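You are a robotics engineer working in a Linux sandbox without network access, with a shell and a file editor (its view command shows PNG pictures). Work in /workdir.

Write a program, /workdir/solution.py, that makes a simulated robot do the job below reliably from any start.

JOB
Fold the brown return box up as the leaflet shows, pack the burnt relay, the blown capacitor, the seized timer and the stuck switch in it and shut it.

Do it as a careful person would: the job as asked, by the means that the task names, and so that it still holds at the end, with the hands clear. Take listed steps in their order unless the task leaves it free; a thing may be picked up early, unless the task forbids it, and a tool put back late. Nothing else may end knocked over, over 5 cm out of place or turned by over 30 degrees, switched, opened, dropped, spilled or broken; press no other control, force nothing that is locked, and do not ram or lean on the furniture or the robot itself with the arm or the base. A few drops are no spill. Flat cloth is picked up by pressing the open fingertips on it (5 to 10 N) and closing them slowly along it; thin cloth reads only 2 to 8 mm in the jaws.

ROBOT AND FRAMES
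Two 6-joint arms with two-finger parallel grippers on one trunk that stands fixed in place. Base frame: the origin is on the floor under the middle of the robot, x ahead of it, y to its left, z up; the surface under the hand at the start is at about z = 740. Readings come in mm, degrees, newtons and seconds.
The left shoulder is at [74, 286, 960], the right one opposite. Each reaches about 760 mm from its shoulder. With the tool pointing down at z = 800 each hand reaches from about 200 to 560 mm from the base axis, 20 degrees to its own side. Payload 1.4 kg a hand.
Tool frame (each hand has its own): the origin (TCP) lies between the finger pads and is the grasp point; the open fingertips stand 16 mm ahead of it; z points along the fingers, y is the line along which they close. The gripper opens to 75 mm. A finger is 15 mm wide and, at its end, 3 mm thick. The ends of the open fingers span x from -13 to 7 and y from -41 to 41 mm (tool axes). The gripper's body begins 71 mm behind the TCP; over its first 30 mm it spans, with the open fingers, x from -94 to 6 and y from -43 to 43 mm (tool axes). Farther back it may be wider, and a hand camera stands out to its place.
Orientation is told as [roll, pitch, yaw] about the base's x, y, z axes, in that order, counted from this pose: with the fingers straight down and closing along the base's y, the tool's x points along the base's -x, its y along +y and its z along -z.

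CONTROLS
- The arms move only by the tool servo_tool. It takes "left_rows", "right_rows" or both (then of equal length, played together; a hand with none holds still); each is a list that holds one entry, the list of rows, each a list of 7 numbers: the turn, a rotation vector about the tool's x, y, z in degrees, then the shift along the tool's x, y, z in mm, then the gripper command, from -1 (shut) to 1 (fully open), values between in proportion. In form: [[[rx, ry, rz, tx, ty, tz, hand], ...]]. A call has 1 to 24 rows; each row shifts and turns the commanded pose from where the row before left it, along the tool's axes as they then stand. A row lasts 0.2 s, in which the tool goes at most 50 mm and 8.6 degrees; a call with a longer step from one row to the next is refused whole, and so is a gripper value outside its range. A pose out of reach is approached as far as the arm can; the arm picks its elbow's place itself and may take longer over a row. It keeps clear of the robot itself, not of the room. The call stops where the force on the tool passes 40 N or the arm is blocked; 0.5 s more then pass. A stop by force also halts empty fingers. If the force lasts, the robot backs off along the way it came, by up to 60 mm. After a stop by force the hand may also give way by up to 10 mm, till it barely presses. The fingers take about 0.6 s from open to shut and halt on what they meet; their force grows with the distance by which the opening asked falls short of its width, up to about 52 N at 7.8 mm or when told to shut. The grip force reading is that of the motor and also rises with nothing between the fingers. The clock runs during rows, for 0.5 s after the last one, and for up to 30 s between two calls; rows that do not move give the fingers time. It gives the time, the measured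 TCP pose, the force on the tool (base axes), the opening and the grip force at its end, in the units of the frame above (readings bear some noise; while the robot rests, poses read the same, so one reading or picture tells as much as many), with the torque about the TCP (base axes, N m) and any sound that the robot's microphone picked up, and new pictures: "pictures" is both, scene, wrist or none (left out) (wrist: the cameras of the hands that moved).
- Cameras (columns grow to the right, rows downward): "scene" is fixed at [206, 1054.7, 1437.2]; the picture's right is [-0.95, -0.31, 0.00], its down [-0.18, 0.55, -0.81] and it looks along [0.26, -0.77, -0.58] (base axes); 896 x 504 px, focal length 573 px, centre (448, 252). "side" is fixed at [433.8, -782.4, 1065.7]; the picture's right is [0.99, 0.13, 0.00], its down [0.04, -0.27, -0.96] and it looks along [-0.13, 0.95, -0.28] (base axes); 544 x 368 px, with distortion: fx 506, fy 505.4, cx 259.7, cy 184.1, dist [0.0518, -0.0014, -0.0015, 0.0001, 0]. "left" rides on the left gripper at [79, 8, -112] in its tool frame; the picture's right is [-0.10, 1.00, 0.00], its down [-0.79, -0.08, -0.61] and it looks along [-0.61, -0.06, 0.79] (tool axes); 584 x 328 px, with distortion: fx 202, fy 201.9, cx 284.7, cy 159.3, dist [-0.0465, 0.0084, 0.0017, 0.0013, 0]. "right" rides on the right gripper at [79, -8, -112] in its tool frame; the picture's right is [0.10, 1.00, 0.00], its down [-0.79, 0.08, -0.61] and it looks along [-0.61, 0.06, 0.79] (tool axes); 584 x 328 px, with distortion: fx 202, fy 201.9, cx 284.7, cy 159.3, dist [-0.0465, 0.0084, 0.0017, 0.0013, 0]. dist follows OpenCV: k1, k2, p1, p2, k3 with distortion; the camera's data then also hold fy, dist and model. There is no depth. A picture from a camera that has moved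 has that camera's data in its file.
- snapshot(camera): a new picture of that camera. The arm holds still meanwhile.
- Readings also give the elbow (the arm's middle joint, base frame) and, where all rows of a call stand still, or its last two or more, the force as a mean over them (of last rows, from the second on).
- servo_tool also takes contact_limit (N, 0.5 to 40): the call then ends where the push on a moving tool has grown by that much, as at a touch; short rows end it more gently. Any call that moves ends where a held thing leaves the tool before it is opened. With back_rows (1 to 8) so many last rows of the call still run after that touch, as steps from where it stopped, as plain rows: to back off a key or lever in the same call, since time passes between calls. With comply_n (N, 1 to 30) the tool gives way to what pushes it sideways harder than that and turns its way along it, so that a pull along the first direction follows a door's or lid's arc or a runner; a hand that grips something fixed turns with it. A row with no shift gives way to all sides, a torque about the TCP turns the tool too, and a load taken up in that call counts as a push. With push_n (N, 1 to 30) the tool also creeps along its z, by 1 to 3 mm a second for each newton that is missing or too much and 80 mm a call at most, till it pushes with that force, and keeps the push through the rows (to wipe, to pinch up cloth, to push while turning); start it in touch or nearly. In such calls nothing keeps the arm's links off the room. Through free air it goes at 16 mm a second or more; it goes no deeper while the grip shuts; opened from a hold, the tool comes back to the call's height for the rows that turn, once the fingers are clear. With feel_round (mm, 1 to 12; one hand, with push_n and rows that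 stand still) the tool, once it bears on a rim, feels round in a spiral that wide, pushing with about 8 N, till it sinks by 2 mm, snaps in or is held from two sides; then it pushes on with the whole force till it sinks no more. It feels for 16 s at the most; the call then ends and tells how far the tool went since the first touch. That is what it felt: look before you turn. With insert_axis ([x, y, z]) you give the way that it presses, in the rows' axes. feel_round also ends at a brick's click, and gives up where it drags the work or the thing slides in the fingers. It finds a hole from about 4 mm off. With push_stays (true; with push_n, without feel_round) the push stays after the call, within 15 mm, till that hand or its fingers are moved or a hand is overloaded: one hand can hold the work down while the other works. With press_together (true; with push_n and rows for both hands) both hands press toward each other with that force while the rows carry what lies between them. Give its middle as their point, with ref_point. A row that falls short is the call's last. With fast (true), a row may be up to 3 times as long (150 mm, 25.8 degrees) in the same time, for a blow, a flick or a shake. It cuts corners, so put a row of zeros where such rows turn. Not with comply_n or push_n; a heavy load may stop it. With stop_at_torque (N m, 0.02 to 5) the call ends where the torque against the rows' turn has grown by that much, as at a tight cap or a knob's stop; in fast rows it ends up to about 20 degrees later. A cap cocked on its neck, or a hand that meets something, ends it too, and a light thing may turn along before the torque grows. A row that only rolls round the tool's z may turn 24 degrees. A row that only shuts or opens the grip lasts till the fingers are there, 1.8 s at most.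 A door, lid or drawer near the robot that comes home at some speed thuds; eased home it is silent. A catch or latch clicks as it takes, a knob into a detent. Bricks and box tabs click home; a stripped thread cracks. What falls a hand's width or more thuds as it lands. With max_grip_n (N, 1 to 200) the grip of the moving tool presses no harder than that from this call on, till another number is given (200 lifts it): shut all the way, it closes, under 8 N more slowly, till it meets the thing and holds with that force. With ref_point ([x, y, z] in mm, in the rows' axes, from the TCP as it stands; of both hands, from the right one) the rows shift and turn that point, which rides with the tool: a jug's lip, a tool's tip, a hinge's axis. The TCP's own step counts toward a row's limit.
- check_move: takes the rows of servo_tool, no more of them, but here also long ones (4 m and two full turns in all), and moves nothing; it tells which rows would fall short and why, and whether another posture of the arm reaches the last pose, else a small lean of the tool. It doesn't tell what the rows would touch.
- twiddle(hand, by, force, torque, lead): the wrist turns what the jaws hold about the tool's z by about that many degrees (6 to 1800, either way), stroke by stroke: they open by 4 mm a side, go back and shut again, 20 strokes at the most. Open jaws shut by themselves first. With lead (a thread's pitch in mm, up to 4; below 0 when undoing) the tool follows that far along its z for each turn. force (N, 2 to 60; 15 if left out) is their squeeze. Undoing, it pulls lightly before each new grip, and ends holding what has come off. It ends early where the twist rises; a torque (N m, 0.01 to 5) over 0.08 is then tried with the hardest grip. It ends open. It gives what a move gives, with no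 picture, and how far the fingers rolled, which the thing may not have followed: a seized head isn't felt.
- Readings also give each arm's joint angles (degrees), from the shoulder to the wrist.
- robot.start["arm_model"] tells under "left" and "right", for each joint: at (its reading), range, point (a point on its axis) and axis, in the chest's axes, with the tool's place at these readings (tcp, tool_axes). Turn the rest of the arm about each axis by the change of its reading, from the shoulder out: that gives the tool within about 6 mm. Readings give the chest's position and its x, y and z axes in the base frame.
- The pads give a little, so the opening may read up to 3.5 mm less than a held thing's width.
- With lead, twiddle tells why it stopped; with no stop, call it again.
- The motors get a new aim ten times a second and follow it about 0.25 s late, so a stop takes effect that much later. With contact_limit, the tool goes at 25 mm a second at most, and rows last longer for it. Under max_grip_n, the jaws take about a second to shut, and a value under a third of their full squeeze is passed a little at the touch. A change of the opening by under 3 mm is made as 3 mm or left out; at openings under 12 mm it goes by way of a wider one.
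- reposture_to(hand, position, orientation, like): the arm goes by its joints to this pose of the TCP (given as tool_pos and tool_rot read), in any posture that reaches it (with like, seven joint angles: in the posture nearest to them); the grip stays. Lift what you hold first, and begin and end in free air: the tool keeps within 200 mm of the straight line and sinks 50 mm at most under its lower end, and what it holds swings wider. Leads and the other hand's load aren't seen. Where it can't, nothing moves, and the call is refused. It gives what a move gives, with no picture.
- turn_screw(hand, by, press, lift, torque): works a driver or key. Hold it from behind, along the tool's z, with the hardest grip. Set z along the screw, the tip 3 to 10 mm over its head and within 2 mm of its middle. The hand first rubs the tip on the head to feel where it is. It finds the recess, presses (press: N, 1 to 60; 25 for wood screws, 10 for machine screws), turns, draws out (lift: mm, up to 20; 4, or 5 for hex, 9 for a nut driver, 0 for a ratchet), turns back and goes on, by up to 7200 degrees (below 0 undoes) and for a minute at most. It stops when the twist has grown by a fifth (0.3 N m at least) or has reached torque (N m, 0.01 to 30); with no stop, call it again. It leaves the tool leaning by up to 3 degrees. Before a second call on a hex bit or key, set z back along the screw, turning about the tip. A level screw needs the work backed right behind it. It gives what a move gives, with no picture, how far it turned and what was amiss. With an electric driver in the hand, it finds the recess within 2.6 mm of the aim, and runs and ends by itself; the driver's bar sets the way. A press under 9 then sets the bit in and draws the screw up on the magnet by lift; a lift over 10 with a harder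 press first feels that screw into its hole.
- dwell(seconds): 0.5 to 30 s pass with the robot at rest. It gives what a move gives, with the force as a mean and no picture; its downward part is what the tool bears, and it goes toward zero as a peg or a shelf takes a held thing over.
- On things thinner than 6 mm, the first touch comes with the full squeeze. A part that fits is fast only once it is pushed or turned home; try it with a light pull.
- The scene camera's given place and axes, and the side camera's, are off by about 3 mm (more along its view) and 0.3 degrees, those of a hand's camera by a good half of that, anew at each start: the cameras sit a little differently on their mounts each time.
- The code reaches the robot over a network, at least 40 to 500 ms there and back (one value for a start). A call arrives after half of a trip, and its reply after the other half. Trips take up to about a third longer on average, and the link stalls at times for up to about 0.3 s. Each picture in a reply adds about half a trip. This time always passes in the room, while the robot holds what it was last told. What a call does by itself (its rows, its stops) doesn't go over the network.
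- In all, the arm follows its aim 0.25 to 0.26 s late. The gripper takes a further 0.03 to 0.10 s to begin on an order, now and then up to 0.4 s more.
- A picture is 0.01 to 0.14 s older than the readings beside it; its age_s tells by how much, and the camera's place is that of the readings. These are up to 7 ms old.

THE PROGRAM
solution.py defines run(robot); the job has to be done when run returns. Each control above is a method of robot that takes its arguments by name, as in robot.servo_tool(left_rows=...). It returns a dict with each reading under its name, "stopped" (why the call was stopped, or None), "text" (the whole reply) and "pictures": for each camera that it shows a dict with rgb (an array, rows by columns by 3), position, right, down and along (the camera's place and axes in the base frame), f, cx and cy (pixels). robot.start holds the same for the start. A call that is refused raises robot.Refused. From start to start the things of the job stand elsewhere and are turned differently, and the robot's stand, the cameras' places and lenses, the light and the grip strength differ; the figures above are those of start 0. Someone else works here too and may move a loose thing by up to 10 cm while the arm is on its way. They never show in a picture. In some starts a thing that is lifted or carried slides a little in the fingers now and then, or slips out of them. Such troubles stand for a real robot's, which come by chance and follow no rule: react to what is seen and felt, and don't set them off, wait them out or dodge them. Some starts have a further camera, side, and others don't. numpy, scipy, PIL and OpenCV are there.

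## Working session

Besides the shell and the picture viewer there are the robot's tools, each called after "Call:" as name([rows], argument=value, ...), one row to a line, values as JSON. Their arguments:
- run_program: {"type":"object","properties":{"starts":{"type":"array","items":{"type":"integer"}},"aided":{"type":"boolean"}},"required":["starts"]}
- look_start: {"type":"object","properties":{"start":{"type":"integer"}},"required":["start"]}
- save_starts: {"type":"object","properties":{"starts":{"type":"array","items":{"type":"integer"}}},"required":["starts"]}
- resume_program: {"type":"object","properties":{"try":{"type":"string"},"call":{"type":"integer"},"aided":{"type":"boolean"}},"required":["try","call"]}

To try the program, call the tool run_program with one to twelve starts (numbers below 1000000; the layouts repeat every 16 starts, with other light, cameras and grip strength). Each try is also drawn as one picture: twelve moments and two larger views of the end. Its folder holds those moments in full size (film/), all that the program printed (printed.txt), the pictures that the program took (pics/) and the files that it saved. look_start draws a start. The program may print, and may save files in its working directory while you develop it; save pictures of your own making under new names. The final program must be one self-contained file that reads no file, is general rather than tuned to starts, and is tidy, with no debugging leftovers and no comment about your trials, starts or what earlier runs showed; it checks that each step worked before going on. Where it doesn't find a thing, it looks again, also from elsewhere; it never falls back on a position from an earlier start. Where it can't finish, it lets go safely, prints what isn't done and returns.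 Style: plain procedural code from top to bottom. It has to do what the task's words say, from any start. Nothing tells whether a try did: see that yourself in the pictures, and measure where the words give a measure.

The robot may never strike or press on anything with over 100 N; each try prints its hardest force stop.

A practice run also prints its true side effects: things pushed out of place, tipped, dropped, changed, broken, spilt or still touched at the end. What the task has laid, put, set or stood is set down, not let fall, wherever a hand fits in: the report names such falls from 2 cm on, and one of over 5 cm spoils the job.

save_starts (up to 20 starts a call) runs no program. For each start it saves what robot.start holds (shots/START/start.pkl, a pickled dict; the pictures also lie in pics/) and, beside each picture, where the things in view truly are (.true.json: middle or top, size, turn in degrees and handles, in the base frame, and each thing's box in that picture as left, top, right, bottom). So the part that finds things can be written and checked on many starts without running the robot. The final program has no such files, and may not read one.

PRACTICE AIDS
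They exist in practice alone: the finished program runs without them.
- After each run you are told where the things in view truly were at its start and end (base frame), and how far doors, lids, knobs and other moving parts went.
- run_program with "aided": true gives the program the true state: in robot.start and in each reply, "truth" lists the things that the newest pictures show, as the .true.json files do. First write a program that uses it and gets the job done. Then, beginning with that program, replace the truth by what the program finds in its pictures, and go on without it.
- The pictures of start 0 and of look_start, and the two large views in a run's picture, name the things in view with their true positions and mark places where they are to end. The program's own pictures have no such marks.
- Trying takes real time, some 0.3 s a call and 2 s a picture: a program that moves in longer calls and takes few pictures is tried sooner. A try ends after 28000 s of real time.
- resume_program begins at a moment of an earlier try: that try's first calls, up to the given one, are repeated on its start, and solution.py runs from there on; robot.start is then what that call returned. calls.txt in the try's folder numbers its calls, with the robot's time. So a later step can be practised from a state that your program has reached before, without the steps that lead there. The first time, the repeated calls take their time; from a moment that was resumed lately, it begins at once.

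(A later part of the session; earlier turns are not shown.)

```bash
cd /workdir; wc -l p/*.py; cat p/e_fold.py
```

```text
  353 p/a_arm.py
  245 p/b_see.py
  299 p/c_look.py
  360 p/d_parts.py
  716 p/e_fold.py
  143 p/z_debug.py
 2116 total


# ---------------------------------------------------------------- ways of handling the card

def crease(middle, out, up=UP):
    """A crease by a point of it, the way out along its flat panel, and the way in which that folds."""
    return SimpleNamespace(middle=middle, out=out, up=up, axis=np.cross(out, up), swing=np.eye(3))


def ray(K, a):
    return K.out * cos(a) + K.up * sin(a)


def arc(K, a, r):
    return K.middle + r * ray(K, a)


def polar(K, point):
    x, y = np.array([K.out, K.up]) @ (point - K.middle)
    return wrap(heading((x, y)) - 90) + 90, np.hypot(x, y)


def poise(hand, u, v, toward, work, lean=26, above=60):
    """Brings a hand over a point that it is to hold down, and the other to its place, axes and opening for work."""
    place = at(u, v, 3)
    R = across(hand, place, toward, lean, toward)
    R = swing_to_reach(hand, toward, [(place + 90 * UP, R), (place + 30 * toward, R)]) @ R
    go_both(**{hand: (place + above * UP, R, 0), OTHER[hand]: work})
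    look(hand)
    return at(u, v, 3), R


def take_wall(hand, u, v, R, newtons):
    """Grips a side wall. Gives the tool axes that it is held with."""
    before = S.heading
    go(hand, at(u, v, 28) - 50 * R[:, 2], R, 40)
    look(hand)
    place, R = at(u, v, 28), turn(UP, S.heading - before) @ R
    ahead = lag(hand)
    move(hand, [to(place + ahead - 35 * R[:, 2], R), to(place + ahead)], step=15)
    settle(hand, place)
    if not 0.8 < grip(hand, newtons) < 5 or tip(hand)[2] > place[2] + 10:
        raise Trouble('the %s hand missed the side wall' % hand)
    return R


def walls_up():
    return [side for side in HANDS[::-1] if fold(side + ' side') > 70]


def slide(station):
    """Draws the box over the table by a side wall."""
    for hand, side, v in product(HANDS[::-1], walls_up(), (0, -35, 35)):
        point, R = np.array([91.5 * SIGN[side], v]), across(hand, at(91.5 * SIGN[side], v), S.U)
        path = sliding_path(point, R, station)
        if all(reaches(hand, place + z * UP, Q) for place, Q in path for z in (0, 60)):
            break
    else:
        raise Trouble('the box is out of reach')
    rest(OTHER[hand])
    path = sliding_path(point, take_wall(hand, *point, R, 30), station)
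    ahead = lag(hand) * UP
    move(hand, [to(place + ahead, Q) for place, Q in path[1:]], step=16, swing=5)
    settle(hand, path[-1][0])
    held = opening(hand) > 0.8
    release(hand, 30, 55 * UP)
    believe(np.r_[station[:2], S.fit[2:FOLDS], station[2], S.fit[FOLDS + 1:]])
    if not held:
        raise Trouble('the box slipped from the %s hand' % hand)
    look(hand, 14, 5)


def sliding_path(point, R, station):
    """Places and axes for a hand that holds a point (u, v) of the box while that goes to a station."""
    change = station - box_pose()
    change[2] = wrap(change[2])
    return [(np.array([*placed(box_pose() + k * change, point), S.origin[2] + 28]), turn(UP, k * change[2]) @ R)
            for k in np.linspace(0, 1, 7)]


def bring(station):
    """Gets the box to a station unless it is there."""
    for _ in range(3):
        if misplaced(box_pose(), station) < 1.5:
            return
        slide(station) if walls_up() else push_blank()
    raise Trouble('the box would not go into place')


def finger(hand, K, a):
    """Tool axes for pushing a panel over with the shut fingers. They turn with it, so as to bear on its edge."""
    return turn(K.axis, -np.interp(a, [36, 65, 100, 130], [48, 20, -6, 12])) @ K.swing @ across(hand, K.middle, K.out)


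def sweeping_start(hand, K, length, pitch=0):
    """Sets the swing that a hand needs all through folding a panel. Gives the place, axes and opening to start at."""
    for swing in sorted(range(-40, 41, 5), key=abs):
        K.swing = turn(S.U, pitch) @ turn(K.out, swing)
        if all(reaches(hand, arc(K, a, length + r), finger(hand, K, a)) for a, r in ((8, 25), (35, 70), (100, 0), (160, 25))):
            return arc(K, 0, length + 28) + 65 * UP, finger(hand, K, 0), 0
    raise Trouble('the %s hand cannot reach its work' % hand)


def get_under(hand, K, length, depth, height):
    """Feels for the table beside a panel, then slips the shut fingertips under its edge, a little above the table."""
    R, ahead = finger(hand, K, 0), lag(hand) * [1, 1, 0]
    spot = arc(K, 0, length + 22) + ahead
    move(hand, [to(spot + 15 * UP), pressing(hand, spot, R, -3 * UP)], step=14)
    K.middle[2] = tip(hand)[2]
    move(hand, [to(arc(K, 0, length + 22) + ahead + 12 * UP, R), to(arc(K, 0, length + 4) + height * UP),
                to(arc(K, 0, length - depth - 5) + height * UP)], step=12)


def sweep(hand, K, length, stands, press):
    """Pushes a panel that stands at an angle on round its crease, presses it flat if told to, and lets it come back.

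    The arm is soft, so it is led ahead of the panel; the holding hand tells how far the card gives way."""
    push, lever = 3.8 if stands < 40 else 1.5, length - 12 - 3 * (45 < stands < 75)
    peak = np.interp(stands, [58, 70], [122, 108]) if press else 100
    K.middle[2] += 0.65 * (S.origin[2] + 1.5 - K.middle[2])
    middle, held = K.middle, tip(OTHER[hand])
    a, r = polar(K, tip(hand))
    for _ in range(14):
        b = min(a + 30, peak + 4)
        radius = lever if b > 90 else r + np.clip(lever - max(60 - b, 0) / 7 - r, -5.5, 10)
        place, onward = K.middle + radius * (cos(b) * K.out + sin(min(b, 80)) * UP), ray(K, np.clip(b + 90, 126, 173))
        move(hand, [pressing(hand, place, finger(hand, K, b), push * onward)], step=20)
        push = np.clip(push + 0.11 * (place - tip(hand)) @ onward, 1, 12)
        K.middle = middle + K.out * (K.out @ (tip(OTHER[hand]) - held))
        a, r = polar(K, tip(hand))
        if a > peak - 8 or r > length + 8:
            break
    R = finger(hand, K, a)
    if a > 60 and r > length + 1:
        path = [to(tip(hand) + 45 * UP, R)]
    else:
        if press and a > 90:
            a, R = 165, finger(hand, K, 165)
            move(hand, [pressing(hand, arc(K, b, lever), R, (push + share * (press - push)) * ray(K, b + 92))
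                        for b, share in ((135, 0.1), (152, 0.3), (a, 1))], step=14)
        path = [to(arc(K, b, lever), R) for b in np.linspace(a, 0.42 * a, 5)] + [to(arc(K, 0.42 * a, length + 25))]
    move(hand, path + [to(K.middle + 35 * K.out + 105 * UP)], step=20)


def rock(end):
    """Gives the front wall (end -1) or the back wall (1) its first bend by rocking the tray over that crease."""
    for hand, s in product(HANDS[::-1], (-1, 1)):
        R = turn(S.U, 24 * end) @ across(hand, at(91.5 * s, 35 * end), S.U)
        if all(reaches(hand, *rocked(91.5 * s, end, R, a)) for a in (-8, 0, 58)):
            break
    else:
        raise Trouble('the box is out of reach')
    rest(OTHER[hand])
    R = take_wall(hand, 91.5 * s, 35 * end, R, 50)
    move(hand, [pressing(hand, *rocked(91.5 * s, end, R, a), -9 * min(1, a / 14) * UP) for a in (14, 28, 42, 55)], step=20)
    move(hand, [to(*rocked(91.5 * s, end, R, a)) for a in (36, 18, 0)], step=20)
    release(hand, 30, -55 * R[:, 2])


def rocked(u, end, R, a):
    T, pivot = turn(S.U, -a * end), at(0, 81.6 * end)
    return pivot + T @ (at(u, 35 * end, 28) - pivot), T @ R


# ---------------------------------------------------------------- the sides and their ears

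def edge_axes(hand, K, lean, corner):
    """Tool axes for lifting the blank's far edge; with corner, that end of the fingertip is lowest and leads."""
    R, end = across(hand, arc(K, 0, 212), K.out, lean), S.V * np.sign(corner)
    return turn(np.cross(UP, end), abs(corner)) @ turn(np.cross(K.out, end), abs(corner)) @ R if corner else R


def lift_edge(hand, K, R, push):
    """Lifts the flat blank by its edge, which clings to a finger's pad. Tells whether that held."""
    ref = pad(R, K.out, 70)
    spot = arc(K, 0, 247) + lag(hand) * [1, 1, 0]
    move(hand, [to(spot + 18 * UP, R), pressing(hand, spot, R, -4 * UP, ref)], ref, step=14)
    K.middle[2] = tip(hand, ref)[2]
    move(hand, [pressing(hand, arc(K, 0, 232), R, -n * K.out - 5 * UP, ref) for n in (3, push)], ref, step=10)
    r, path = polar(K, tip(hand, ref))[1], []
    for a in (0, 3, 6, 10, 16, 25, 35, 45, 56, 42, 28):
        Q = turn(K.axis, np.interp(a, [0, 35, 56], [0, 24.5, 31])) @ R
        Q = swing_to_reach(hand, Q[:, 1], [(arc(K, a, r - 40), Q)], ref, 70) @ Q
        path.append(pressing(hand, arc(K, a, r), Q, ray(K, a + 90) - push * ray(K, a), ref))
    for part in (path[:6], path[6:9]):
        move(hand, part, ref, step=20)
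        if polar(K, tip(hand, ref))[1] < r - 4.5 * push:
            move(hand, [to(arc(K, 25, r + 30), R), to(arc(K, 0, 250) + 50 * UP)], ref)
            return False
    move(hand, path[9:] + [to(arc(K, 27, r + 22), R), to(arc(K, 22, r + 50))], ref)
    return True


def bend_side(side):
    """Gives a side wall its first bend: one hand holds it down, the other tilts the rest of the blank up."""
    s, hand, name = SIGN[side], OTHER[side], side + ' side'
    bring(FLAT_STATION)
    inward = -s * S.U
    R = across(hand, at(-120 * s, 0), inward, 5)
    pin(side, *poise(side, 116 * s, 20, inward, (at(-120 * s, 0, 60), R, 70), 35, 45), 20, 3 * inward)
    look(hand)
    K = crease(at(91.5 * s, 0), -s * S.U)
    for lean, corner, push in ((5, 7, 6), (5, -7, 6), (16, 0, 6), (10, 7, 9), (10, -7, 9)):
        if lift_edge(hand, K, edge_axes(hand, K, lean, s * corner), push):
            break
    unpin(side)
    expect(name, 16)
    look(side, 14, 4, [(name, 0, 36)] + [(hand + ' side', 0, 50)] * creased(hand + ' side'))
    if fold(name) < 6:
        raise Trouble('the %s did not bend' % name)


def raise_side(side):
    """Folds a side wall far over, so that it springs back to upright."""
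    s, holder, name = SIGN[side], OTHER[side], side + ' side'
    bring(FLAT_STATION)
    for press, enough in ((31, 86.5), (33, 86), (35, 85.5), (35, 84.5), (35, 80)):
        K = crease(at(91.5 * s, 0, 1.5), s * S.U)
        pin(holder, *poise(holder, -40 * s, 0, K.out, sweeping_start(side, K, 49)), 22, 4 * K.out)
        look(side)
        K.middle = at(91.5 * s, 0, 1.5)
        get_under(side, K, 49, 10, 3)
        sweep(side, K, 49, fold(name), press)
        unpin(holder)
        expect(name, 86)
        for end in ('front', 'back'):
            expect('%s %s ear' % (side, end), -25)
        go(holder, at(25 * s, -20, 105), upright(S.heading))
        look(holder, unsure=[(name, 0, 112), (side + ' front ear', -60, 10), (side + ' back ear', -60, 10)])
        if fold(name) > enough:
            return
    raise Trouble('the %s does not stand' % name)


def ear_crease(side, end):
    s = SIGN[side]
    K = crease(at(91.5 * s, 78.3 * end, 28), end * S.V, -s * S.U)
    K.swing = swing_to_reach(side, S.U, [(arc(K, a, 42) + 52 * UP, ear_axes(K, a)) for a in (-30, 0, 50)])
    return K


def ear_axes(K, a):
    return turn(K.axis, a) @ K.swing @ upright(S.heading)


def swing_ear(hand, K, start):
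    """Grips an ear and turns it inward."""
    R, ahead = ear_axes(K, max(start, -30)), lag(hand)
    move(hand, [to(arc(K, start, 38) + ahead + 35 * UP, R, 50), to(arc(K, start, 38) + ahead)], step=15)
    if 0.8 < grip(hand, 25) < 5:
        move(hand, [pressing(hand, arc(K, a, 38), ear_axes(K, a), 1.5 * ray(K, a + 90))
                    for a in np.linspace(max(start, -30), 68, 8)[1:]], step=12)
    release(hand, 30, 45 * UP)


def pinch_ear(hand, K, start, lead):
    """Pushes an ear on round with one finger, and pinches it flat against its side wall.

    The finger widens upward, so it meets the ear by lead nearer to the crease than its tip is."""
    R = ear_axes(K, 0)
    ref = pad(R, K.up, 60)
    path = [pressing(hand, arc(K, a, np.interp(a, [start, 70], [50 - lead, 35])) + lead * K.out - 2 * UP, R,
                     (a > start) * 1.5 * ray(K, a + 90), ref) for a in np.linspace(start, 130, 7)]
    move(hand, [to(path[0][0] + 45 * UP, R, 60)], ref, step=30)
    move(hand, path, ref, step=14)
    flat = K.middle - 31 * K.out + 2 * K.up - 3 * UP
    move(hand, [to(flat + lag(hand) * [0.5, 0.5, 0], R, 0, 5), to(None, rows=2)], max_grip_n=30)
    away = flat + 8 * K.up + (42 + lead) * K.out
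    move(hand, [to(flat + 8 * K.up + 6 * K.out, R, 50, 3), to(away), to(away + 50 * UP)], step=18)


def fold_ear(side, end):
    s, holder, name = SIGN[side], OTHER[side], side + (' back ear' if end > 0 else ' front ear')
    bring(FLAT_STATION)
    K = ear_crease(side, end)
    work = arc(K, fold(name), 38) + 48 * UP, ear_axes(K, np.clip(fold(name), -30, 0)), 50
    pin(holder, *poise(holder, -42 * s, -25 * end, s * S.U, work))
    look(side, unsure=[(name, -60, 100)])
    if fold(name) < 10:
        swing_ear(side, ear_crease(side, end), fold(name))
        expect(name, 30)
        look(side, unsure=[(name, -60, 100)])
    if fold(name) >= 5:
        pinch_ear(side, ear_crease(side, end), fold(name) - (35 if end > 0 else 50), 7 if end > 0 else 23)
        expect(name, 88)
        look(side, unsure=[(name, -60, 100)])
    unpin(holder)
    if fold(name) < 80:
        raise Trouble('the %s does not stay in' % name)


# ---------------------------------------------------------------- the front wall

def straddling(K, v, z, gap, lean, push, down, rows=0):
    """A waypoint with the right hand's outer fingertip at v and z from the front crease, pushing in and down."""
    place = K.middle - v * K.out + (z - 1.5) * UP + gap / 2 * (UP * sin(lean) - K.out * cos(lean))
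    return pressing('right', place, across('right', K.middle, K.out, lean), -push * K.out - down * UP, TIP, gap, rows)


def stand_front():
    """Holds the floor down and stands the front wall up, with the right hand's jaws astride it. Gives its crease."""
    K = crease(at(0, -81.7, 1.5), -S.V)
    R = across('right', K.middle, K.out, 50)
    pin('left', *poise('left', -10, 16, K.out, (arc(K, 0, 130) + 70 * UP, R, 0), 30, 70), 20, 3 * K.out)
    look('right', unsure=[('front wall', 0, 60)] + [('wall top', 0, 70), ('inner wall', 0, 90)] * creased('wall top'))
    if fold('front wall') < 6:
        raise Trouble('the front wall did not bend')
    K = crease(at(0, -81.7, 1.5), -S.V)
    poses = (-90, 22, 0, 0), (-50, 24, 1.5, 0), (-25, 29, 2, 0), (-10, 33, 3, 1)
    if fold('wall top') < 20:
        get_under('right', K, 102, 10, 8)
        move('right', [pressing('right', arc(K, a, np.interp(a, [45, 70], [93, 86])), R,
                                1.8 * ray(K, a + 90) - (a < 50) * 1.5 * ray(K, a)) for a in range(20, 71, 10)], step=14)
        poses = (-60, 40, 1.5, 0), (-36, 44, 2, 0), (-18, 42, 3, 1)
    move('right', [straddling(K, v, z, 56, 50, push, down, 2) for v, z, push, down in (*poses, (-3, 36, 4, 2))],
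         step=10, max_grip_n=200)
    return K


def roll_front(K):
    """Rolls the inner wall down over the ears, between the fingers. Gives a place to hold the doubled wall at."""
< truncated lines 330-399 >
...side + ' back ear') < 84:
                fold_ear(side, 1)
        raise Trouble('the back wall did not bend')


def fold_on_lid(hand, name, u, v, out, length, press, pitch):
    """Gets under a panel of the floating lid, holds the lid down with the other hand and folds the panel."""
    holder = OTHER[hand]
    K = crease(at(u, v, 1.5), out)
    held = poise(holder, -u / 6, 192, out, sweeping_start(hand, K, length, pitch), above=85)
    look(hand)
    K.middle = at(u, v, 1.5)
    get_under(hand, K, length, 20, 8)
    move(hand, [pressing(hand, arc(K, 0, length - 21) + lag(hand) * [1, 1, 0], finger(hand, K, 0), -7 * UP - 1.5 * out)], step=12)
    pin(holder, *held, 22, 4 * out)
    sweep(hand, K, length, fold(name), press)
    unpin(holder)
    expect(name, 90 if press else 50)
    if press:
        place, R = at(0, 160, 105), across(holder, S.origin, out, 12, out)
        go(holder, place, swing_to_reach(holder, out, [(place, R)]) @ R)
    look(holder if press else hand, 10, 3, [(name, 0, 112), ('back wall', 0, 36)])


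def fold_wing(side):
    for _ in range(3):
        bring(WING_STATIONS[side])
        fold_on_lid(side, side + ' wing', 86.7 * SIGN[side], 220, SIGN[side] * S.U, 42, 15, 18)
        if fold(side + ' wing') > 85:
            return
    if fold(side + ' wing') < 78:
        raise Trouble('the %s wing does not stand' % side)


def fold_flap():
    """Folds the flap only so far that it stays springy and will hold the lid shut."""
    for _ in range(3):
        bring(MAIN_STATION)
        fold_on_lid('left', 'flap', 0, 283.7, S.V, 40, 0, 0)
        if fold('flap') > 37:
            return
    raise Trouble('the flap did not fold')


def behind_lid(wall, lid, r, off):
    """The point off the lid's outer face, r from its crease, with the back wall and the lid at these angles."""
    return on_panel('lid', 0, 130.4 + r, -off, {'back wall': wall, 'lid': lid})


def raise_back():
    bring(MAIN_STATION)
    R = across('left', at(0, 200), S.V, 50)
    pin('right', *poise('right', 0, 5, S.V, (at(0, 350, 90), R, 0), 18, 75))
    look('left', unsure=[('back wall', 0, 56)])
    wall, lid = fold('back wall'), fold('lid')
    under = behind_lid(wall, lid, 125, 18)
    under[2] = max(under[2], TABLE + 3)
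    move('left', [to(under + 70 * S.V), to(under)], step=20)
    move('left', [to(behind_lid(wall + (90 - wall) * k, lid, 120, 12 - 9 * k)) for k in (0.2, 0.4, 0.6, 0.8, 1)]
         + [to(behind_lid(90, *point)) for point in ((lid, 120, 25), (0, 25, 25), (0, 20, 3), (0, 20, -18))], step=20)
    move('left', [to(at(0, 150, 80)), to(at(0, 280, 90))])
    unpin('right')
    expect('back wall', 30)
    expect('lid', 3)
    look('right', 14, 4, [('back wall', 10, 70), ('lid', 0, 36)])
    if fold('back wall') < 21:
        raise Trouble('the back wall did not come up')


# ---------------------------------------------------------------- packing and shutting

SLOTS = ((38, 32), (-38, 32), (38, -27), (-38, -27))


def in_tray(place):
    return np.all(np.abs(in_box(place)[:2]) < (90, 80))


def parts_in_box():
    """Where in the box the right hand's camera sees parts."""
    go('right', at(-10, -15, 95), upright(0, 5), 75)
    view = look('right')
    return [in_box(part.place) for part in parts_near(righted(view, S.fit[3:6]), S.origin, 100, PART_TOP + 3)
            if in_tray(part.place)]


def pack_part(part):
    slot = max(SLOTS, key=lambda slot: min(apart(np.array([*slot, 0]), S.packed), 50))
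    goal = at(*slot, 3)
    taken = take_part(part, [(goal, S.heading - 90, 25)], S.spots)
    if not taken:
        S.spots.append(part.place)
    elif taken[1] is not goal:
        if put_down(*taken, 65):
            S.spots.append(taken[1])
    elif carry(taken[0], at(*slot, S.level + 68), taken[2], S.level + 68):
        look(taken[0])
        if put_down(taken[0], at(*slot, 3), taken[2], 0):
            S.packed.append(np.array([*slot, 0]))


def pack():
    bring(MAIN_STATION)
    rest('left')
    S.room_at = lambda place: off_blank(place, box_pose()) > 40
    S.spots, S.parked, S.surveys = sorted(S.spots + S.parked, key=lambda spot: spot[0]), [], 0
    for _ in range(24):
        if not S.spots or len(S.packed) >= len(PARTS) and not S.surveys:
            if len(parts_in_box()) >= len(PARTS) or len(S.packed) >= len(PARTS) and S.surveys:
                return
            S.spots = [spot for spot in survey() if not in_tray(spot)]
            continue
        spot = S.spots.pop()
        seen = [part for part in inspect(spot) if not in_tray(part.place)]
        if seen and not (in_tray(spot) and apart(seen[0].place, S.spots) < 30):
            S.spots = [spot for spot in S.spots if apart(spot, [seen[0].place]) > 30]
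            if len(S.packed) >= len(PARTS):
                S.packed = parts_in_box()
            pack_part(seen[0])
        elif in_tray(spot):
            S.packed.append(in_box(spot))
    raise Trouble('only %d of the parts are in the box' % len(S.packed))


def move_both(left, right, step, **options):
    """Moves the end of the left hand's lower finger, its jaws wide open, and the middle of the right hand's tips."""
    low = pad(S.command['left'][1], S.V, 75)
    play({'left': spread('left', left, low, step, 8), 'right': spread('right', right, TIP, step, 8)}, **options)


def backing(place, lean, push=0, down=0, rows=0):
    """A waypoint with the left hand's lower fingertip at a place behind the box, pushing forward and down."""
    L = facing('left', lean)
    return pressing('left', place, L, -push * S.V - down * UP, pad(L, S.V, 75), 75, rows)


def tucking(place, lean, gap, push=0, down=0, rows=0, side=1):
    """A waypoint with the right hand's upper (side 1) or lower fingertip at a place, pushing back and down."""
    R = facing('right', lean)
    return pressing('right', place - R @ (pad(R, side * S.V, gap) - TIP), R, push * S.V - down * UP, TIP, gap, rows)


def facing(hand, lean):
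    """Tool axes with the tips swung toward the box and outward, set right by the turn that the hand was seen to be off."""
    R = across(hand, S.origin, -SIGN[hand] * S.V, lean)
    return Rotation.from_rotvec(np.radians(S.askew[hand])).as_matrix() @ turn(R[:, 1], -23) @ R


def finger_end(hand, side):
    return tip(hand, pad(read_pose(hand)[1], side, opening(hand)))


def stand_back():
    """The left hand's open jaws stand the back wall up against the tray, which the right hand stops.

    Gives the place where the lower finger bears on that wall."""
    R = across('right', at(0, -80), -S.V, 45)
    go_both((at(0, 350, 55), facing('left', 54), 75), (at(0, -140, 75), R, 0))
    look('right', unsure=[('back wall', 10, 90), ('lid', -12, 80), ('flap', 0, 76)])
    stop = at(0, -86, 28) + lag('right')
    look('left')
    move_both([backing(at(0, 285, 14), 54)], [to(stop - 25 * S.V), to(stop)], 15)
    move_both([backing(at(0, v, z), 54, push, down) for v, z, push, down in ((160, 30, 2, 0), (110, 35, 3, 1), (83, 35, 7, 1))],
              [pressing('right', stop, R, 4 * S.V, rows=10)], 14)
    back = finger_end('left', S.V)
    move_both([backing(back, 41, 5, 2, 4)], [to(None)], 14)
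    move_both([backing(back, 41, 1.5, 2.5, 3)], [to(stop, R, rows=3), to(stop - 50 * S.V + 20 * UP)], 25)
    expect('back wall', 90)
    return back


def tip_lid(back, lean):
    """Leans the left hand till its upper finger holds the lid at the angle for tucking the flap. Gives that lean."""
    R = across('right', S.origin, -S.V, 65)
    for _ in range(5):
        move_both([backing(back, lean, 1.5, 2.5, 3)], [to(at(-30, -140, 70), turn(R[:, 1], -10) @ R, 75)], 25)
        expect('lid', 65)
        look('right', unsure=[('lid', 38, 84), ('flap', 0, 76)])
        if abs(fold('lid') - 65) < 4:
            return lean
        lean += np.clip(fold('lid') - 65, -9, 9)
    raise Trouble('the lid would not lean over')


def curl_flap(back, lean):
    """Folds a flap that stands out too straight, by pushing on its edge with the flank of the shut fingers."""
    R, edge = across('right', at(0, -80), -S.V, 0), on_panel('flap', 0, 324)
    start, end = edge - 28 * S.V - 24 * UP, on_panel('flap', 0, 324, -4, {'flap': 100}) - 8 * UP
    move('right', [to(start - 20 * S.V, R, 0), to(start)], step=20)
    for share, push in ((0.4, 2), (0.7, 6), (0.9, 9), (0.3, 0)):
        move_both([backing(back, lean, max(push, 1.5), 2.5, 3)],
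                  [pressing('right', start + share * (end - start), R, push * (S.V - 0.15 * UP), rows=3)], 12)
    move('right', [to(start - 20 * S.V)])
    expect('flap', 52)


def tuck_flap(back, lean):
    """The right hand's upper finger folds the flap in till its lower one meets the front wall, then lowers it behind that."""
    lid, flap, ahead = fold('lid'), fold('flap'), lag('right')
    touch = on_panel('flap', 0, 283.7 + 28, -1.5)
    move('right', [tucking(touch + ahead + share * (14 * UP - 12 * S.V), 75, 60) for share in (2, 0)], step=12)
    for share, push in ((0.3, 1.5), (0.6, 3), (0.85, 6), (1, 13)):
        place = on_panel('flap', 0, 283.7 + 28, -1.5, {'lid': lid + share * (67 - lid), 'flap': flap + share * (102 - flap)})
        move_both([backing(back, lean, max(push, 2), 2.5, 3)], [tucking(place, 75, 60, push, 0.7, 3)], 12)
    if not flap_is_folded():
        move_both([backing(back, lean, 1.5, 2.5, 4)], [tucking(touch - 30 * S.V, 75, 60, rows=4)], 15)
        raise Trouble('the finger slid off the flap')
    lower = finger_end('right', -S.V)
    for front, gap, rear in ((68, 42, 3), (56, 28, 8), (43, 21, 12)):
        move_both([backing(back, lean - rear, 13, 2.5, 3)], [tucking(lower, front, gap, 13, 2, 3, -1)], 12)
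    upper = finger_end('right', S.V)
    move_both([backing(back, lean - 19, 3, 4, 4)], [tucking(upper, 43, 21, 0, 2, 4)], 15)
    move_both([backing(back, lean - 25, 2, 6, 4)],
              [tucking(upper - 25 * S.V + 3 * UP, 43, 21, rows=4), to(upper - 45 * S.V + 50 * UP)], 15)
    believe(np.r_[at(0, np.clip(in_box(lower)[1] + 78, -15, 15)), S.fit[3:]])


def flap_is_folded():
    """Whether the flap points down at the front wall, unless the right hand's camera plainly shows otherwise."""
    view, unsure = take_view('right'), [('flap', 20, 120), ('lid', 56, 86)]
    fit = fit_view(view, 8, 1.5, unsure)
    return support(view, fit)[2] < 0.8 or sum(fit[FOLDS + NAMES.index(name)] for name, _, _ in unsure) > 135


def lid_is_shut():
    """Whether a picture from the front shows the lid shut rather than in one of the ways that it springs open."""
    move('right', [tucking(at(0, -190, 120), 55, 75)])
    view, fits = take_view('right'), []
    for angles in ((90, 90, 90), (88, 64, 30), (65, 54, 50), (50, 53, 50)):
        for name, angle in zip(('back wall', 'lid', 'flap'), angles):
            expect(name, angle)
        unsure = [(name, fold(name) - 10, fold(name) + 4) for name in ('lid', 'back wall', 'flap')]
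        fits.append(fit_view(view, 14, 4, unsure))
    fit = max(fits, key=lambda fit: merit(view, fit))
    adopt(fit, unsure)
    return support(view, fit)[2] > 0.75 and fold('lid') + fold('back wall') > 172


def shut_lid():
    if misplaced(box_pose(), MAIN_STATION) > 4:
        bring(MAIN_STATION)
    back = stand_back()
    lean = tip_lid(back, 41)
    if fold('flap') < 45 or S.attempt and fold('flap') < 52:
        curl_flap(back, lean)
        lean = tip_lid(back, lean)
    tuck_flap(back, lean)
    R, rim = across('right', at(0, -65), S.V), at(0, -65, 52)
    go('right', rim + 45 * UP, R, 24, clear=0)
    ahead = lag('right') * [1, 1, 0]
    move('right', [to(rim + ahead), pressing('right', rim + ahead, R, -10 * UP)], step=8)
    back = finger_end('left', S.V)
    move_both([backing(back + 5 * S.V + 5 * UP, 20), backing(back + 40 * S.V + 70 * UP, 30)], [to(None)], 15)
    move('right', [to(rim + ahead, R), to(rim + 20 * UP, rows=3), to(rim + 60 * UP - 30 * S.V)], step=15)
    rest('left')
    if not lid_is_shut():
        expect('flap', 55)
        raise Trouble('the lid does not stay shut')


# ---------------------------------------------------------------- the job

STEPS = [('find the box', first_look), ('clear the table', clear_table),
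         ('bend the left side', bend_side, 'left'), ('bend the right side', bend_side, 'right'),
         ('raise the left side', raise_side, 'left'), ('raise the right side', raise_side, 'right'),
         ('fold in the right front ear', fold_ear, 'right', -1), ('fold in the left front ear', fold_ear, 'left', -1),
         ('fold in the right back ear', fold_ear, 'right', 1), ('fold in the left back ear', fold_ear, 'left', 1),
         ('fold the front wall', fold_front), ('bend the back wall', bend_back),
         ('fold the right wing', fold_wing, 'right'), ('fold the left wing', fold_wing, 'left'),
         ('fold the flap', fold_flap), ('raise the back wall', raise_back),
         ('pack the parts', pack), ('shut the lid', shut_lid)]
ATTEMPTS = 4


def begin(robot):
    S.robot, S.reply = robot, robot.start
    S.command = {hand: read_pose(hand) for hand in HANDS}
    S.gap = {hand: opening(hand) for hand in HANDS}
    S.twist, S.pinned, S.carrying, S.changed = dict.fromkeys(HANDS, 0), {}, None, []
    S.camera, S.compared, S.offset = 'scene', set(), {camera: np.zeros(3) for camera in ('scene', *HANDS)}
    S.creased, S.askew = np.zeros(len(PANELS), bool), dict.fromkeys(HANDS, np.zeros(3))
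    S.spots, S.parked, S.packed, S.missed, S.surveys, S.clicks = [], [], [], [], 0, 0
    S.first_views = [make_view(camera, robot.start['pictures'][camera]) for camera in ('scene', *HANDS)]
    believe(np.r_[430, 130, TABLE, np.zeros(3 + len(PANELS))])


def let_go():
    """Sets down what is carried, and draws both hands back from the box."""
    if S.carrying:
        S.spots.append(S.carrying[1])
        put_down(*S.carrying, 68)
    for hand in sorted(HANDS, key=lambda hand: hand in S.pinned):
        if hand in S.pinned:
            unpin(hand)
        elif tip(hand)[2] < TABLE + 70:
            move(hand, [to(tip(hand), read_pose(hand)[1])])
            release(hand, np.clip(opening(hand) + 12, 25, 75), -70 * read_pose(hand)[1][:, 2])


def carry_out(what, step, *arguments):
    """Does a step, and starts it anew after trouble. Tells whether it got done."""
    S.changed, S.margin = [], 10
    for S.attempt in range(ATTEMPTS):
        try:
            if S.attempt:
                let_go()
                find_again()
            step(*arguments)
            return True
        except (Trouble, S.robot.Refused) as trouble:
            print('Trouble when trying to %s: %s.' % (what, trouble))
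    return False


def run(robot):
    begin(robot)
    todo = list(STEPS)
    while todo and carry_out(*todo[0]):
        todo.pop(0)
    try:
        let_go()
        for hand in HANDS:
            rest(hand)
    except (Trouble, robot.Refused) as trouble:
        print('The hands could not be drawn back: %s.' % trouble)
    print('Not done: %s.' % ', '.join(step[0] for step in todo) if todo else 'The box is folded, packed and shut.')
```

```bash
cd /workdir; cat p/a_arm.py
```

```text
"""Folds the return box as its leaflet shows, packs the four failed parts and shuts it.

Lengths are in mm, angles in degrees, forces in N. Points of the box are told as (u, v, z):
u across it to the right, v from the middle of its floor toward the lid, z up from the table.
"""
import re
from itertools import product
from types import SimpleNamespace

import cv2
import numpy as np
from scipy.spatial.transform import Rotation

TABLE = 740.0
UP = np.array([0.0, 0.0, 1.0])
HANDS = ('left', 'right')
SIGN = {'left': -1, 'right': 1}
OTHER = {'left': 'right', 'right': 'left'}
DOWN = np.diag([-1.0, 1.0, -1.0])       # tool axes with the fingers straight down
TIP = np.array([0.0, 0.0, 16.0])        # the shut fingertips, in tool axes
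STIFFNESS = np.array([80, 80, 80, 10, 10, 10.0])        # of the joints, N m per radian
LIMITS = np.array([[-148, 173], [-88, 118], [2, 175], [-88, 88], [2, 178], [-118, 118.0]])
EASY = LIMITS + np.array([[6, -6], [6, -6], [40, -8], [4, -4], [6, -6], [5, -5]])

BULK = np.array([(x, y * side, z) for side in (-1, 1) for x, y, z in (      # corners of a hand and its camera
    (96, 29, -99), (110, 29, -117), (76, 29, -143), (-96, 45, -71), (6, 45, -71), (6, 45, -130), (-80, 45, -130))])
BALLS = np.array([(4, 50, -3, 43), (4, -50, -3, 43), (-40, 0, -78, 117), (105, 0, -126, 41)])    # its room at the trunk

S = SimpleNamespace()       # all that the program knows at the moment


class Trouble(Exception):
    """A step that could not be done."""


# ---------------------------------------------------------------- geometry

def unit(v):
    v = np.asarray(v, float)
    return v / np.linalg.norm(v, axis=-1, keepdims=True)


def cos(a):
    return np.cos(np.radians(a))


def sin(a):
    return np.sin(np.radians(a))


def heading(v):
    return np.degrees(np.arctan2(v[1], v[0]))


def way(a):
    return np.array([cos(a), sin(a), 0.0])


def wrap(a, period=360):
    return (a + period / 2) % period - period / 2


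def apart(place, others):
    """How far a place is from the nearest of some others, as seen from above."""
    return min([np.linalg.norm((place - other)[:2]) for other in others] + [999])


def turn(axis, a):
    return Rotation.from_rotvec(unit(axis) * np.radians(a)).as_matrix()


def upright(yaw=0, lean=0, toward=(1, 0, 0)):
    """Tool axes with the fingers down and turned by yaw, their tips then swung toward a side."""
    return turn(np.cross(toward, UP), lean) @ turn(UP, yaw) @ DOWN


def shoulder(hand):
    return np.array([60.0, -300.0 * SIGN[hand], TABLE])


def across(hand, place, line, lean=0, toward=None):
    """Tool axes with the jaws closing along a line, the tips swung against it by lean."""
    bearing = heading(place - shoulder(hand))
    yaw = bearing + wrap(heading(line) - 90 - bearing, 180)
    return upright(yaw, lean, -line if toward is None else toward)


# ---------------------------------------------------------------- the arms

def arm_pose(hand, q):
    """TCP, tool axes, and a point and the axis of each joint, at the joint angles q."""
    s = SIGN[hand]
    points = np.array([[60, 0, 919], [80, 0, 960], [80, 0, 1224], [325, 0, 1284], [365, 0, 1210],
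                       [325, 0, 1174.7], [280.8, 0, 1043.7]]) - [0, 300 * s, 0]
    axes = np.array([[0, 0, s], [0, 1, 0], [0, 1, 0], [0, 1, 0], [-s, 0, 0], [0, 0, -s]], float)
    turns = Rotation.from_rotvec(axes * np.radians(q - [0, 0, 90, 90, 90, 0])[:, None]).as_matrix()
    R, t, at, along = np.eye(3), np.zeros(3), [], []
    for point, axis, T in zip(points, axes, turns):
        at.append(R @ point + t)
        along.append(R @ axis)
        R, t = R @ T, t + R @ (point - T @ point)
    return R @ points[6] + t, R @ DOWN, np.array(at), np.array(along)


def joints(hand):
    return np.array(S.reply[hand + '_joint angles'], float)[[0, 1, 3, 4, 5, 6]]


def converge(hand, tcp, R, q):
    """Joint angles near q for a pose, and by how much they miss it."""
    q = np.array(q, float)
    for _ in range(40):
        p, Q, at, along = arm_pose(hand, q)
        miss = np.r_[tcp - p, 200 * Rotation.from_matrix(R @ Q.T).as_rotvec()]
        if np.linalg.norm(miss) < 0.05:
            break
        J = np.vstack([np.cross(along, p - at).T, 200 * along.T])
        step = np.degrees(np.linalg.solve(J.T @ J + 50 * np.eye(6), J.T @ miss))
        q = np.clip(q + step * min(1, 20 / np.abs(step).max()), *LIMITS.T)
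    return q, np.linalg.norm(miss)


def posture(hand, place, R, ref=TIP):
    """Joint angles that put the tool's point ref at a place, and by how much they miss it."""
    bearing = heading(place - shoulder(hand))
    roll = np.clip(wrap(bearing - heading(R[:, 1]) + 90) * SIGN[hand], -110, 110)
    return converge(hand, place - R @ ref, R, [bearing * SIGN[hand], 20, 90, 70, 90, roll])


def reaches(hand, place, R, ref=TIP):
    """Whether the arm takes a pose with ease, clear of the table, of the robot's trunk and of the leaflet's board."""
    x, y, z = (place + (BALLS[:, :3] - ref) @ R.T).T
    beam = np.hypot(np.maximum(x - 120, 0), np.maximum(z - 848, 0)) - BALLS[:, 3]
    column = np.hypot(x[3] - 85, y[3] - shoulder(hand)[1]) - 35
    if (place + (BULK - ref) @ R.T)[:, 2].min() < TABLE + 8 or min(*beam, column) < S.margin:
        return False
    q, miss = posture(hand, np.asarray(place, float), R, ref)
    x, y, z = (S.board[:, None] - arm_pose(hand, q)[2][3:]).T
    board = np.hypot(np.maximum(x * cos(30) - z * sin(30), 0), np.maximum(y, 0))
    return miss < 0.5 and np.all(q > EASY[:, 0]) and np.all(q < EASY[:, 1]) and board.min() > 70


def swing_to_reach(hand, axis, poses, ref=TIP, most=40):
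    """The least turn about an axis that lets the arm reach all the poses."""
    for a in sorted(range(-most, most + 1, 5), key=abs):
        T = turn(axis, a)
        if all(reaches(hand, place, T @ R, ref) for place, R in poses):
            return T
    raise Trouble('the %s hand cannot reach its work' % hand)


def read_pose(hand):
    R = Rotation.from_euler('xyz', S.reply[hand + '_tool_rot'], degrees=True).as_matrix() @ DOWN
    return np.array(S.reply[hand + '_tool_pos'], float), R


def tip(hand, ref=TIP):
    p, R = read_pose(hand)
    return p + R @ ref


def aim(hand, ref=TIP):
    p, R = S.command[hand]
    return p + R @ ref


def force(hand):
    return np.array(S.reply[hand + '_force'], float)


def opening(hand):
    return S.reply[hand + '_opening']


def pad(R, side, gap):
    """The end of the finger that lies toward a side, in tool axes, with the jaws open by gap."""
    return TIP + [0, np.sign(R[:, 1] @ side) * gap / 2, 0]


def to(place, R=None, gap=None, rows=0):
    """A waypoint; what is None stays as it is."""
    return place, R, gap, rows


def pressing(hand, place, R, F, ref=TIP, gap=None, rows=0):
    """The waypoint that makes the soft arm press with the force F while it rests at a place."""
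    q, _ = posture(hand, place, R, ref)
    p0, Q0, at, along = arm_pose(hand, q)
    p, Q, _, _ = arm_pose(hand, q + np.degrees(np.cross(along, place - at) @ F / 1000 / STIFFNESS))
    return to(place + p + Q @ ref - p0 - Q0 @ ref, Q @ Q0.T @ R, gap, rows)


def spread(hand, path, ref, step, swing):
    """Poses of the TCP and openings, one for each row, along the waypoints of the point ref."""
    (p, R), gap = S.command[hand], S.gap[hand]
    poses = []
    for place, Q, new_gap, rows in path:
        start = p + R @ ref
        place = start if place is None else np.asarray(place, float)
        new_gap = gap if new_gap is None else new_gap
        twist = Rotation.from_matrix(R.T @ (R if Q is None else Q)).as_rotvec()
        far, angle = np.linalg.norm(place - start), np.degrees(np.linalg.norm(twist))
        n = int(max(rows - 1, far / step - 0.01, angle / swing, (far + angle) / 48, 0)) + 1
        for k in np.arange(1, n + 1) / n:
            Rk = R @ Rotation.from_rotvec(twist * k).as_matrix()
            poses.append((start + (place - start) * k - Rk @ ref, Rk, gap + (new_gap - gap) * k))
        p, R, gap = poses[-1]
    return poses


def at_trunk():
    return "robot's body" in S.reply['text']


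def command_reached(hand, before, row, shortfall):
    """Sets the command to where the robot left it in a row that fell short by so many mm and degrees."""
    (p, R, _), (q, Q, S.gap[hand]) = before, row
    twist = Rotation.from_matrix(Q.T @ R).as_rotvec()
    back = np.minimum(shortfall / (np.array([np.linalg.norm(p - q), np.degrees(np.linalg.norm(twist))]) + 1e-6), 1)
    S.command[hand] = q + back[0] * (p - q), Q @ Rotation.from_rotvec(back[1] * twist).as_matrix()


def play(plans, **options):
    """Sends the poses of one hand or both as rows. Tells whether they all ran."""
    total = max(map(len, plans.values()))
    for first in range(0, total, 24):
        rows, sent = {}, {}
        for hand, poses in plans.items():
            sent[hand] = [(*S.command[hand], S.gap[hand])] + [
                poses[min(k, len(poses) - 1)] for k in range(first, min(first + 24, total))]
            rows[hand + '_rows'] = [[
                [float(x) for x in (*np.degrees(Rotation.from_matrix(R.T @ Q).as_rotvec()), *(R.T @ (q - p)),
                                    np.clip(gap / 37.5 - 1, -1, 1))]
                for (p, R, _), (q, Q, gap) in zip(sent[hand], sent[hand][1:])]]
        S.reply = S.robot.servo_tool(**rows, **options)
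        S.clicks += S.reply['text'].count('click')
        S.margin = min(S.margin + 4 * at_trunk(), 32)
        short = re.search(r'(left|right) hand out of reach.*?row (\d+).*?short by ([\d.]+) mm and ([\d.]+)', S.reply['text'])
        for hand in plans:
            last = int(short[2]) if short else len(sent[hand]) - 1
            shortfall = short.group(3, 4) if short and short[1] == hand else (0, 0)
            command_reached(hand, *sent[hand][last - 1:last + 1], np.array(shortfall, float))
        if S.reply['stopped']:
            S.command = {hand: read_pose(hand) for hand in HANDS}
            for hand in S.pinned.keys() - plans.keys():
                move(hand, [pressing(hand, tip(hand), *S.pinned[hand][1:])], step=12)
        if S.reply['stopped'] or short:
            return False
    return True


def move(hand, path, ref=TIP, step=25, swing=8, **options):
    return play({hand: spread(hand, path, ref, step, swing)}, **options)


def lifted(hand, place, R, ref, clear):
    """A place raised to a clear height, and drawn in as far as the arm needs there; and the joint angles."""
    place = place + UP * max(0, TABLE + clear - place[2])
    for _ in range(8):
        q, miss = posture(hand, place, R, ref)
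        if miss < 1 and q[2] > 30:
            break
        place = place + 15 * unit((shoulder(hand) - place) * [1, 1, 0])
    return place, q, miss


def route(hand, place, R, gap=None, ref=TIP, clear=100):
    """Waypoints up to a clear height, over by the joints, and down to a place."""
    start, Q = aim(hand, ref), S.command[hand][1]
    if np.linalg.norm((start - place)[:2]) < 30 and np.trace(Q.T @ R) > 2.8:
        return [to(place, R, gap)]
    a, qa, miss = lifted(hand, start, Q, ref, clear)
    if miss > 2:
        a, qa = start, joints(hand)
    b, qb, miss = lifted(hand, place, R, ref, clear)
    if miss > 2:
        raise Trouble('the %s hand cannot reach its work' % hand)
    path = [to(a)] if a[2] > start[2] + 1 else []
    n = int(np.abs(qb - qa).max() / 7) + 1
    for k in range(1, n):
        p, Q, _, _ = arm_pose(hand, qa + (qb - qa) * k / n)
        p = p + Q @ ref
        path.append(to([p[0], p[1], np.clip(p[2], min(a[2], b[2]), max(a[2], b[2]) + 30)], Q))
    return path + [to(b, R, gap)] + ([to(place)] if np.linalg.norm(b - place) > 1 else [])


def go(hand, place, R, gap=None, ref=TIP, clear=100):
    """Takes a hand through free air to a place."""
    for _ in range(2):
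        move(hand, route(hand, place, R, gap, ref, clear), ref, step=40, swing=8.4)
        if np.linalg.norm(tip(hand, ref) - place) < 25:
            return
        if np.linalg.norm(lag(hand, ref)) > 22:
            S.command[hand] = read_pose(hand)
        if at_trunk():
            move(hand, [to(tip(hand) + [60, 0, 10])])
    raise Trouble('the %s hand was stopped on its way' % hand)


def go_both(left, right, clear=100):
    """Takes both hands through free air, each to its (place, axes, opening)."""
    goals = dict(zip(HANDS, (left, right)))
    play({hand: spread(hand, route(hand, *goal, clear=clear), TIP, 40, 8.4) for hand, goal in goals.items()})
    for hand, goal in goals.items():
        if np.linalg.norm(tip(hand) - goal[0]) > 25:
            go(hand, *goal, clear=clear)


def lag(hand, ref=TIP):
    """How far the command is ahead of where the hand has got to."""
    return aim(hand, ref) - tip(hand, ref)


def settle(hand, place, ref=TIP):
    """Makes up for what a hand in free air falls short of a place."""
    if np.linalg.norm(place - tip(hand, ref)) > 2.5:
        move(hand, [to(place + lag(hand, ref))], ref, step=15)


def grip(hand, newtons):
    move(hand, [to(None, gap=0)], max_grip_n=newtons)
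    return opening(hand)


def release(hand, gap, away):
    """Opens the jaws where the hand is and draws it away."""
    move(hand, [to(None, gap=gap), to(tip(hand) + away)], step=20)


def resting(hand):
    """A place, axes and opening that keep a hand out of the way and out of the pictures."""
    return np.array([215.0, -420.0 * SIGN[hand], TABLE + 190]), upright(-35 * SIGN[hand]), 0


def rest(hand):
    if np.linalg.norm(tip(hand) - resting(hand)[0]) > 40:
        go(hand, *resting(hand), clear=150)


def pin(hand, place, R, push=14, shove=0):
    """Holds the card down with the shut fingers, which stand over the place. That also tells the table's height."""
    ahead, F = lag(hand) * [1, 1, 0], shove - push * UP
    S.pinned[hand] = place, R, F
    if not move(hand, [to(place + ahead + 15 * UP), to(place + ahead - 3 * UP), pressing(hand, place + ahead, R, F)], step=12):
        raise Trouble('the %s hand could not hold the card down' % hand)
    if tip(hand)[2] < TABLE + 16:
        S.offset[hand][2] = tip(hand)[2] - TABLE - 2.5


def unpin(hand):
    if hand in S.pinned:
        place, R, _ = S.pinned.pop(hand)
        move(hand, [to(tip(hand) - 5 * UP, R), to(place + 100 * UP)])
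```

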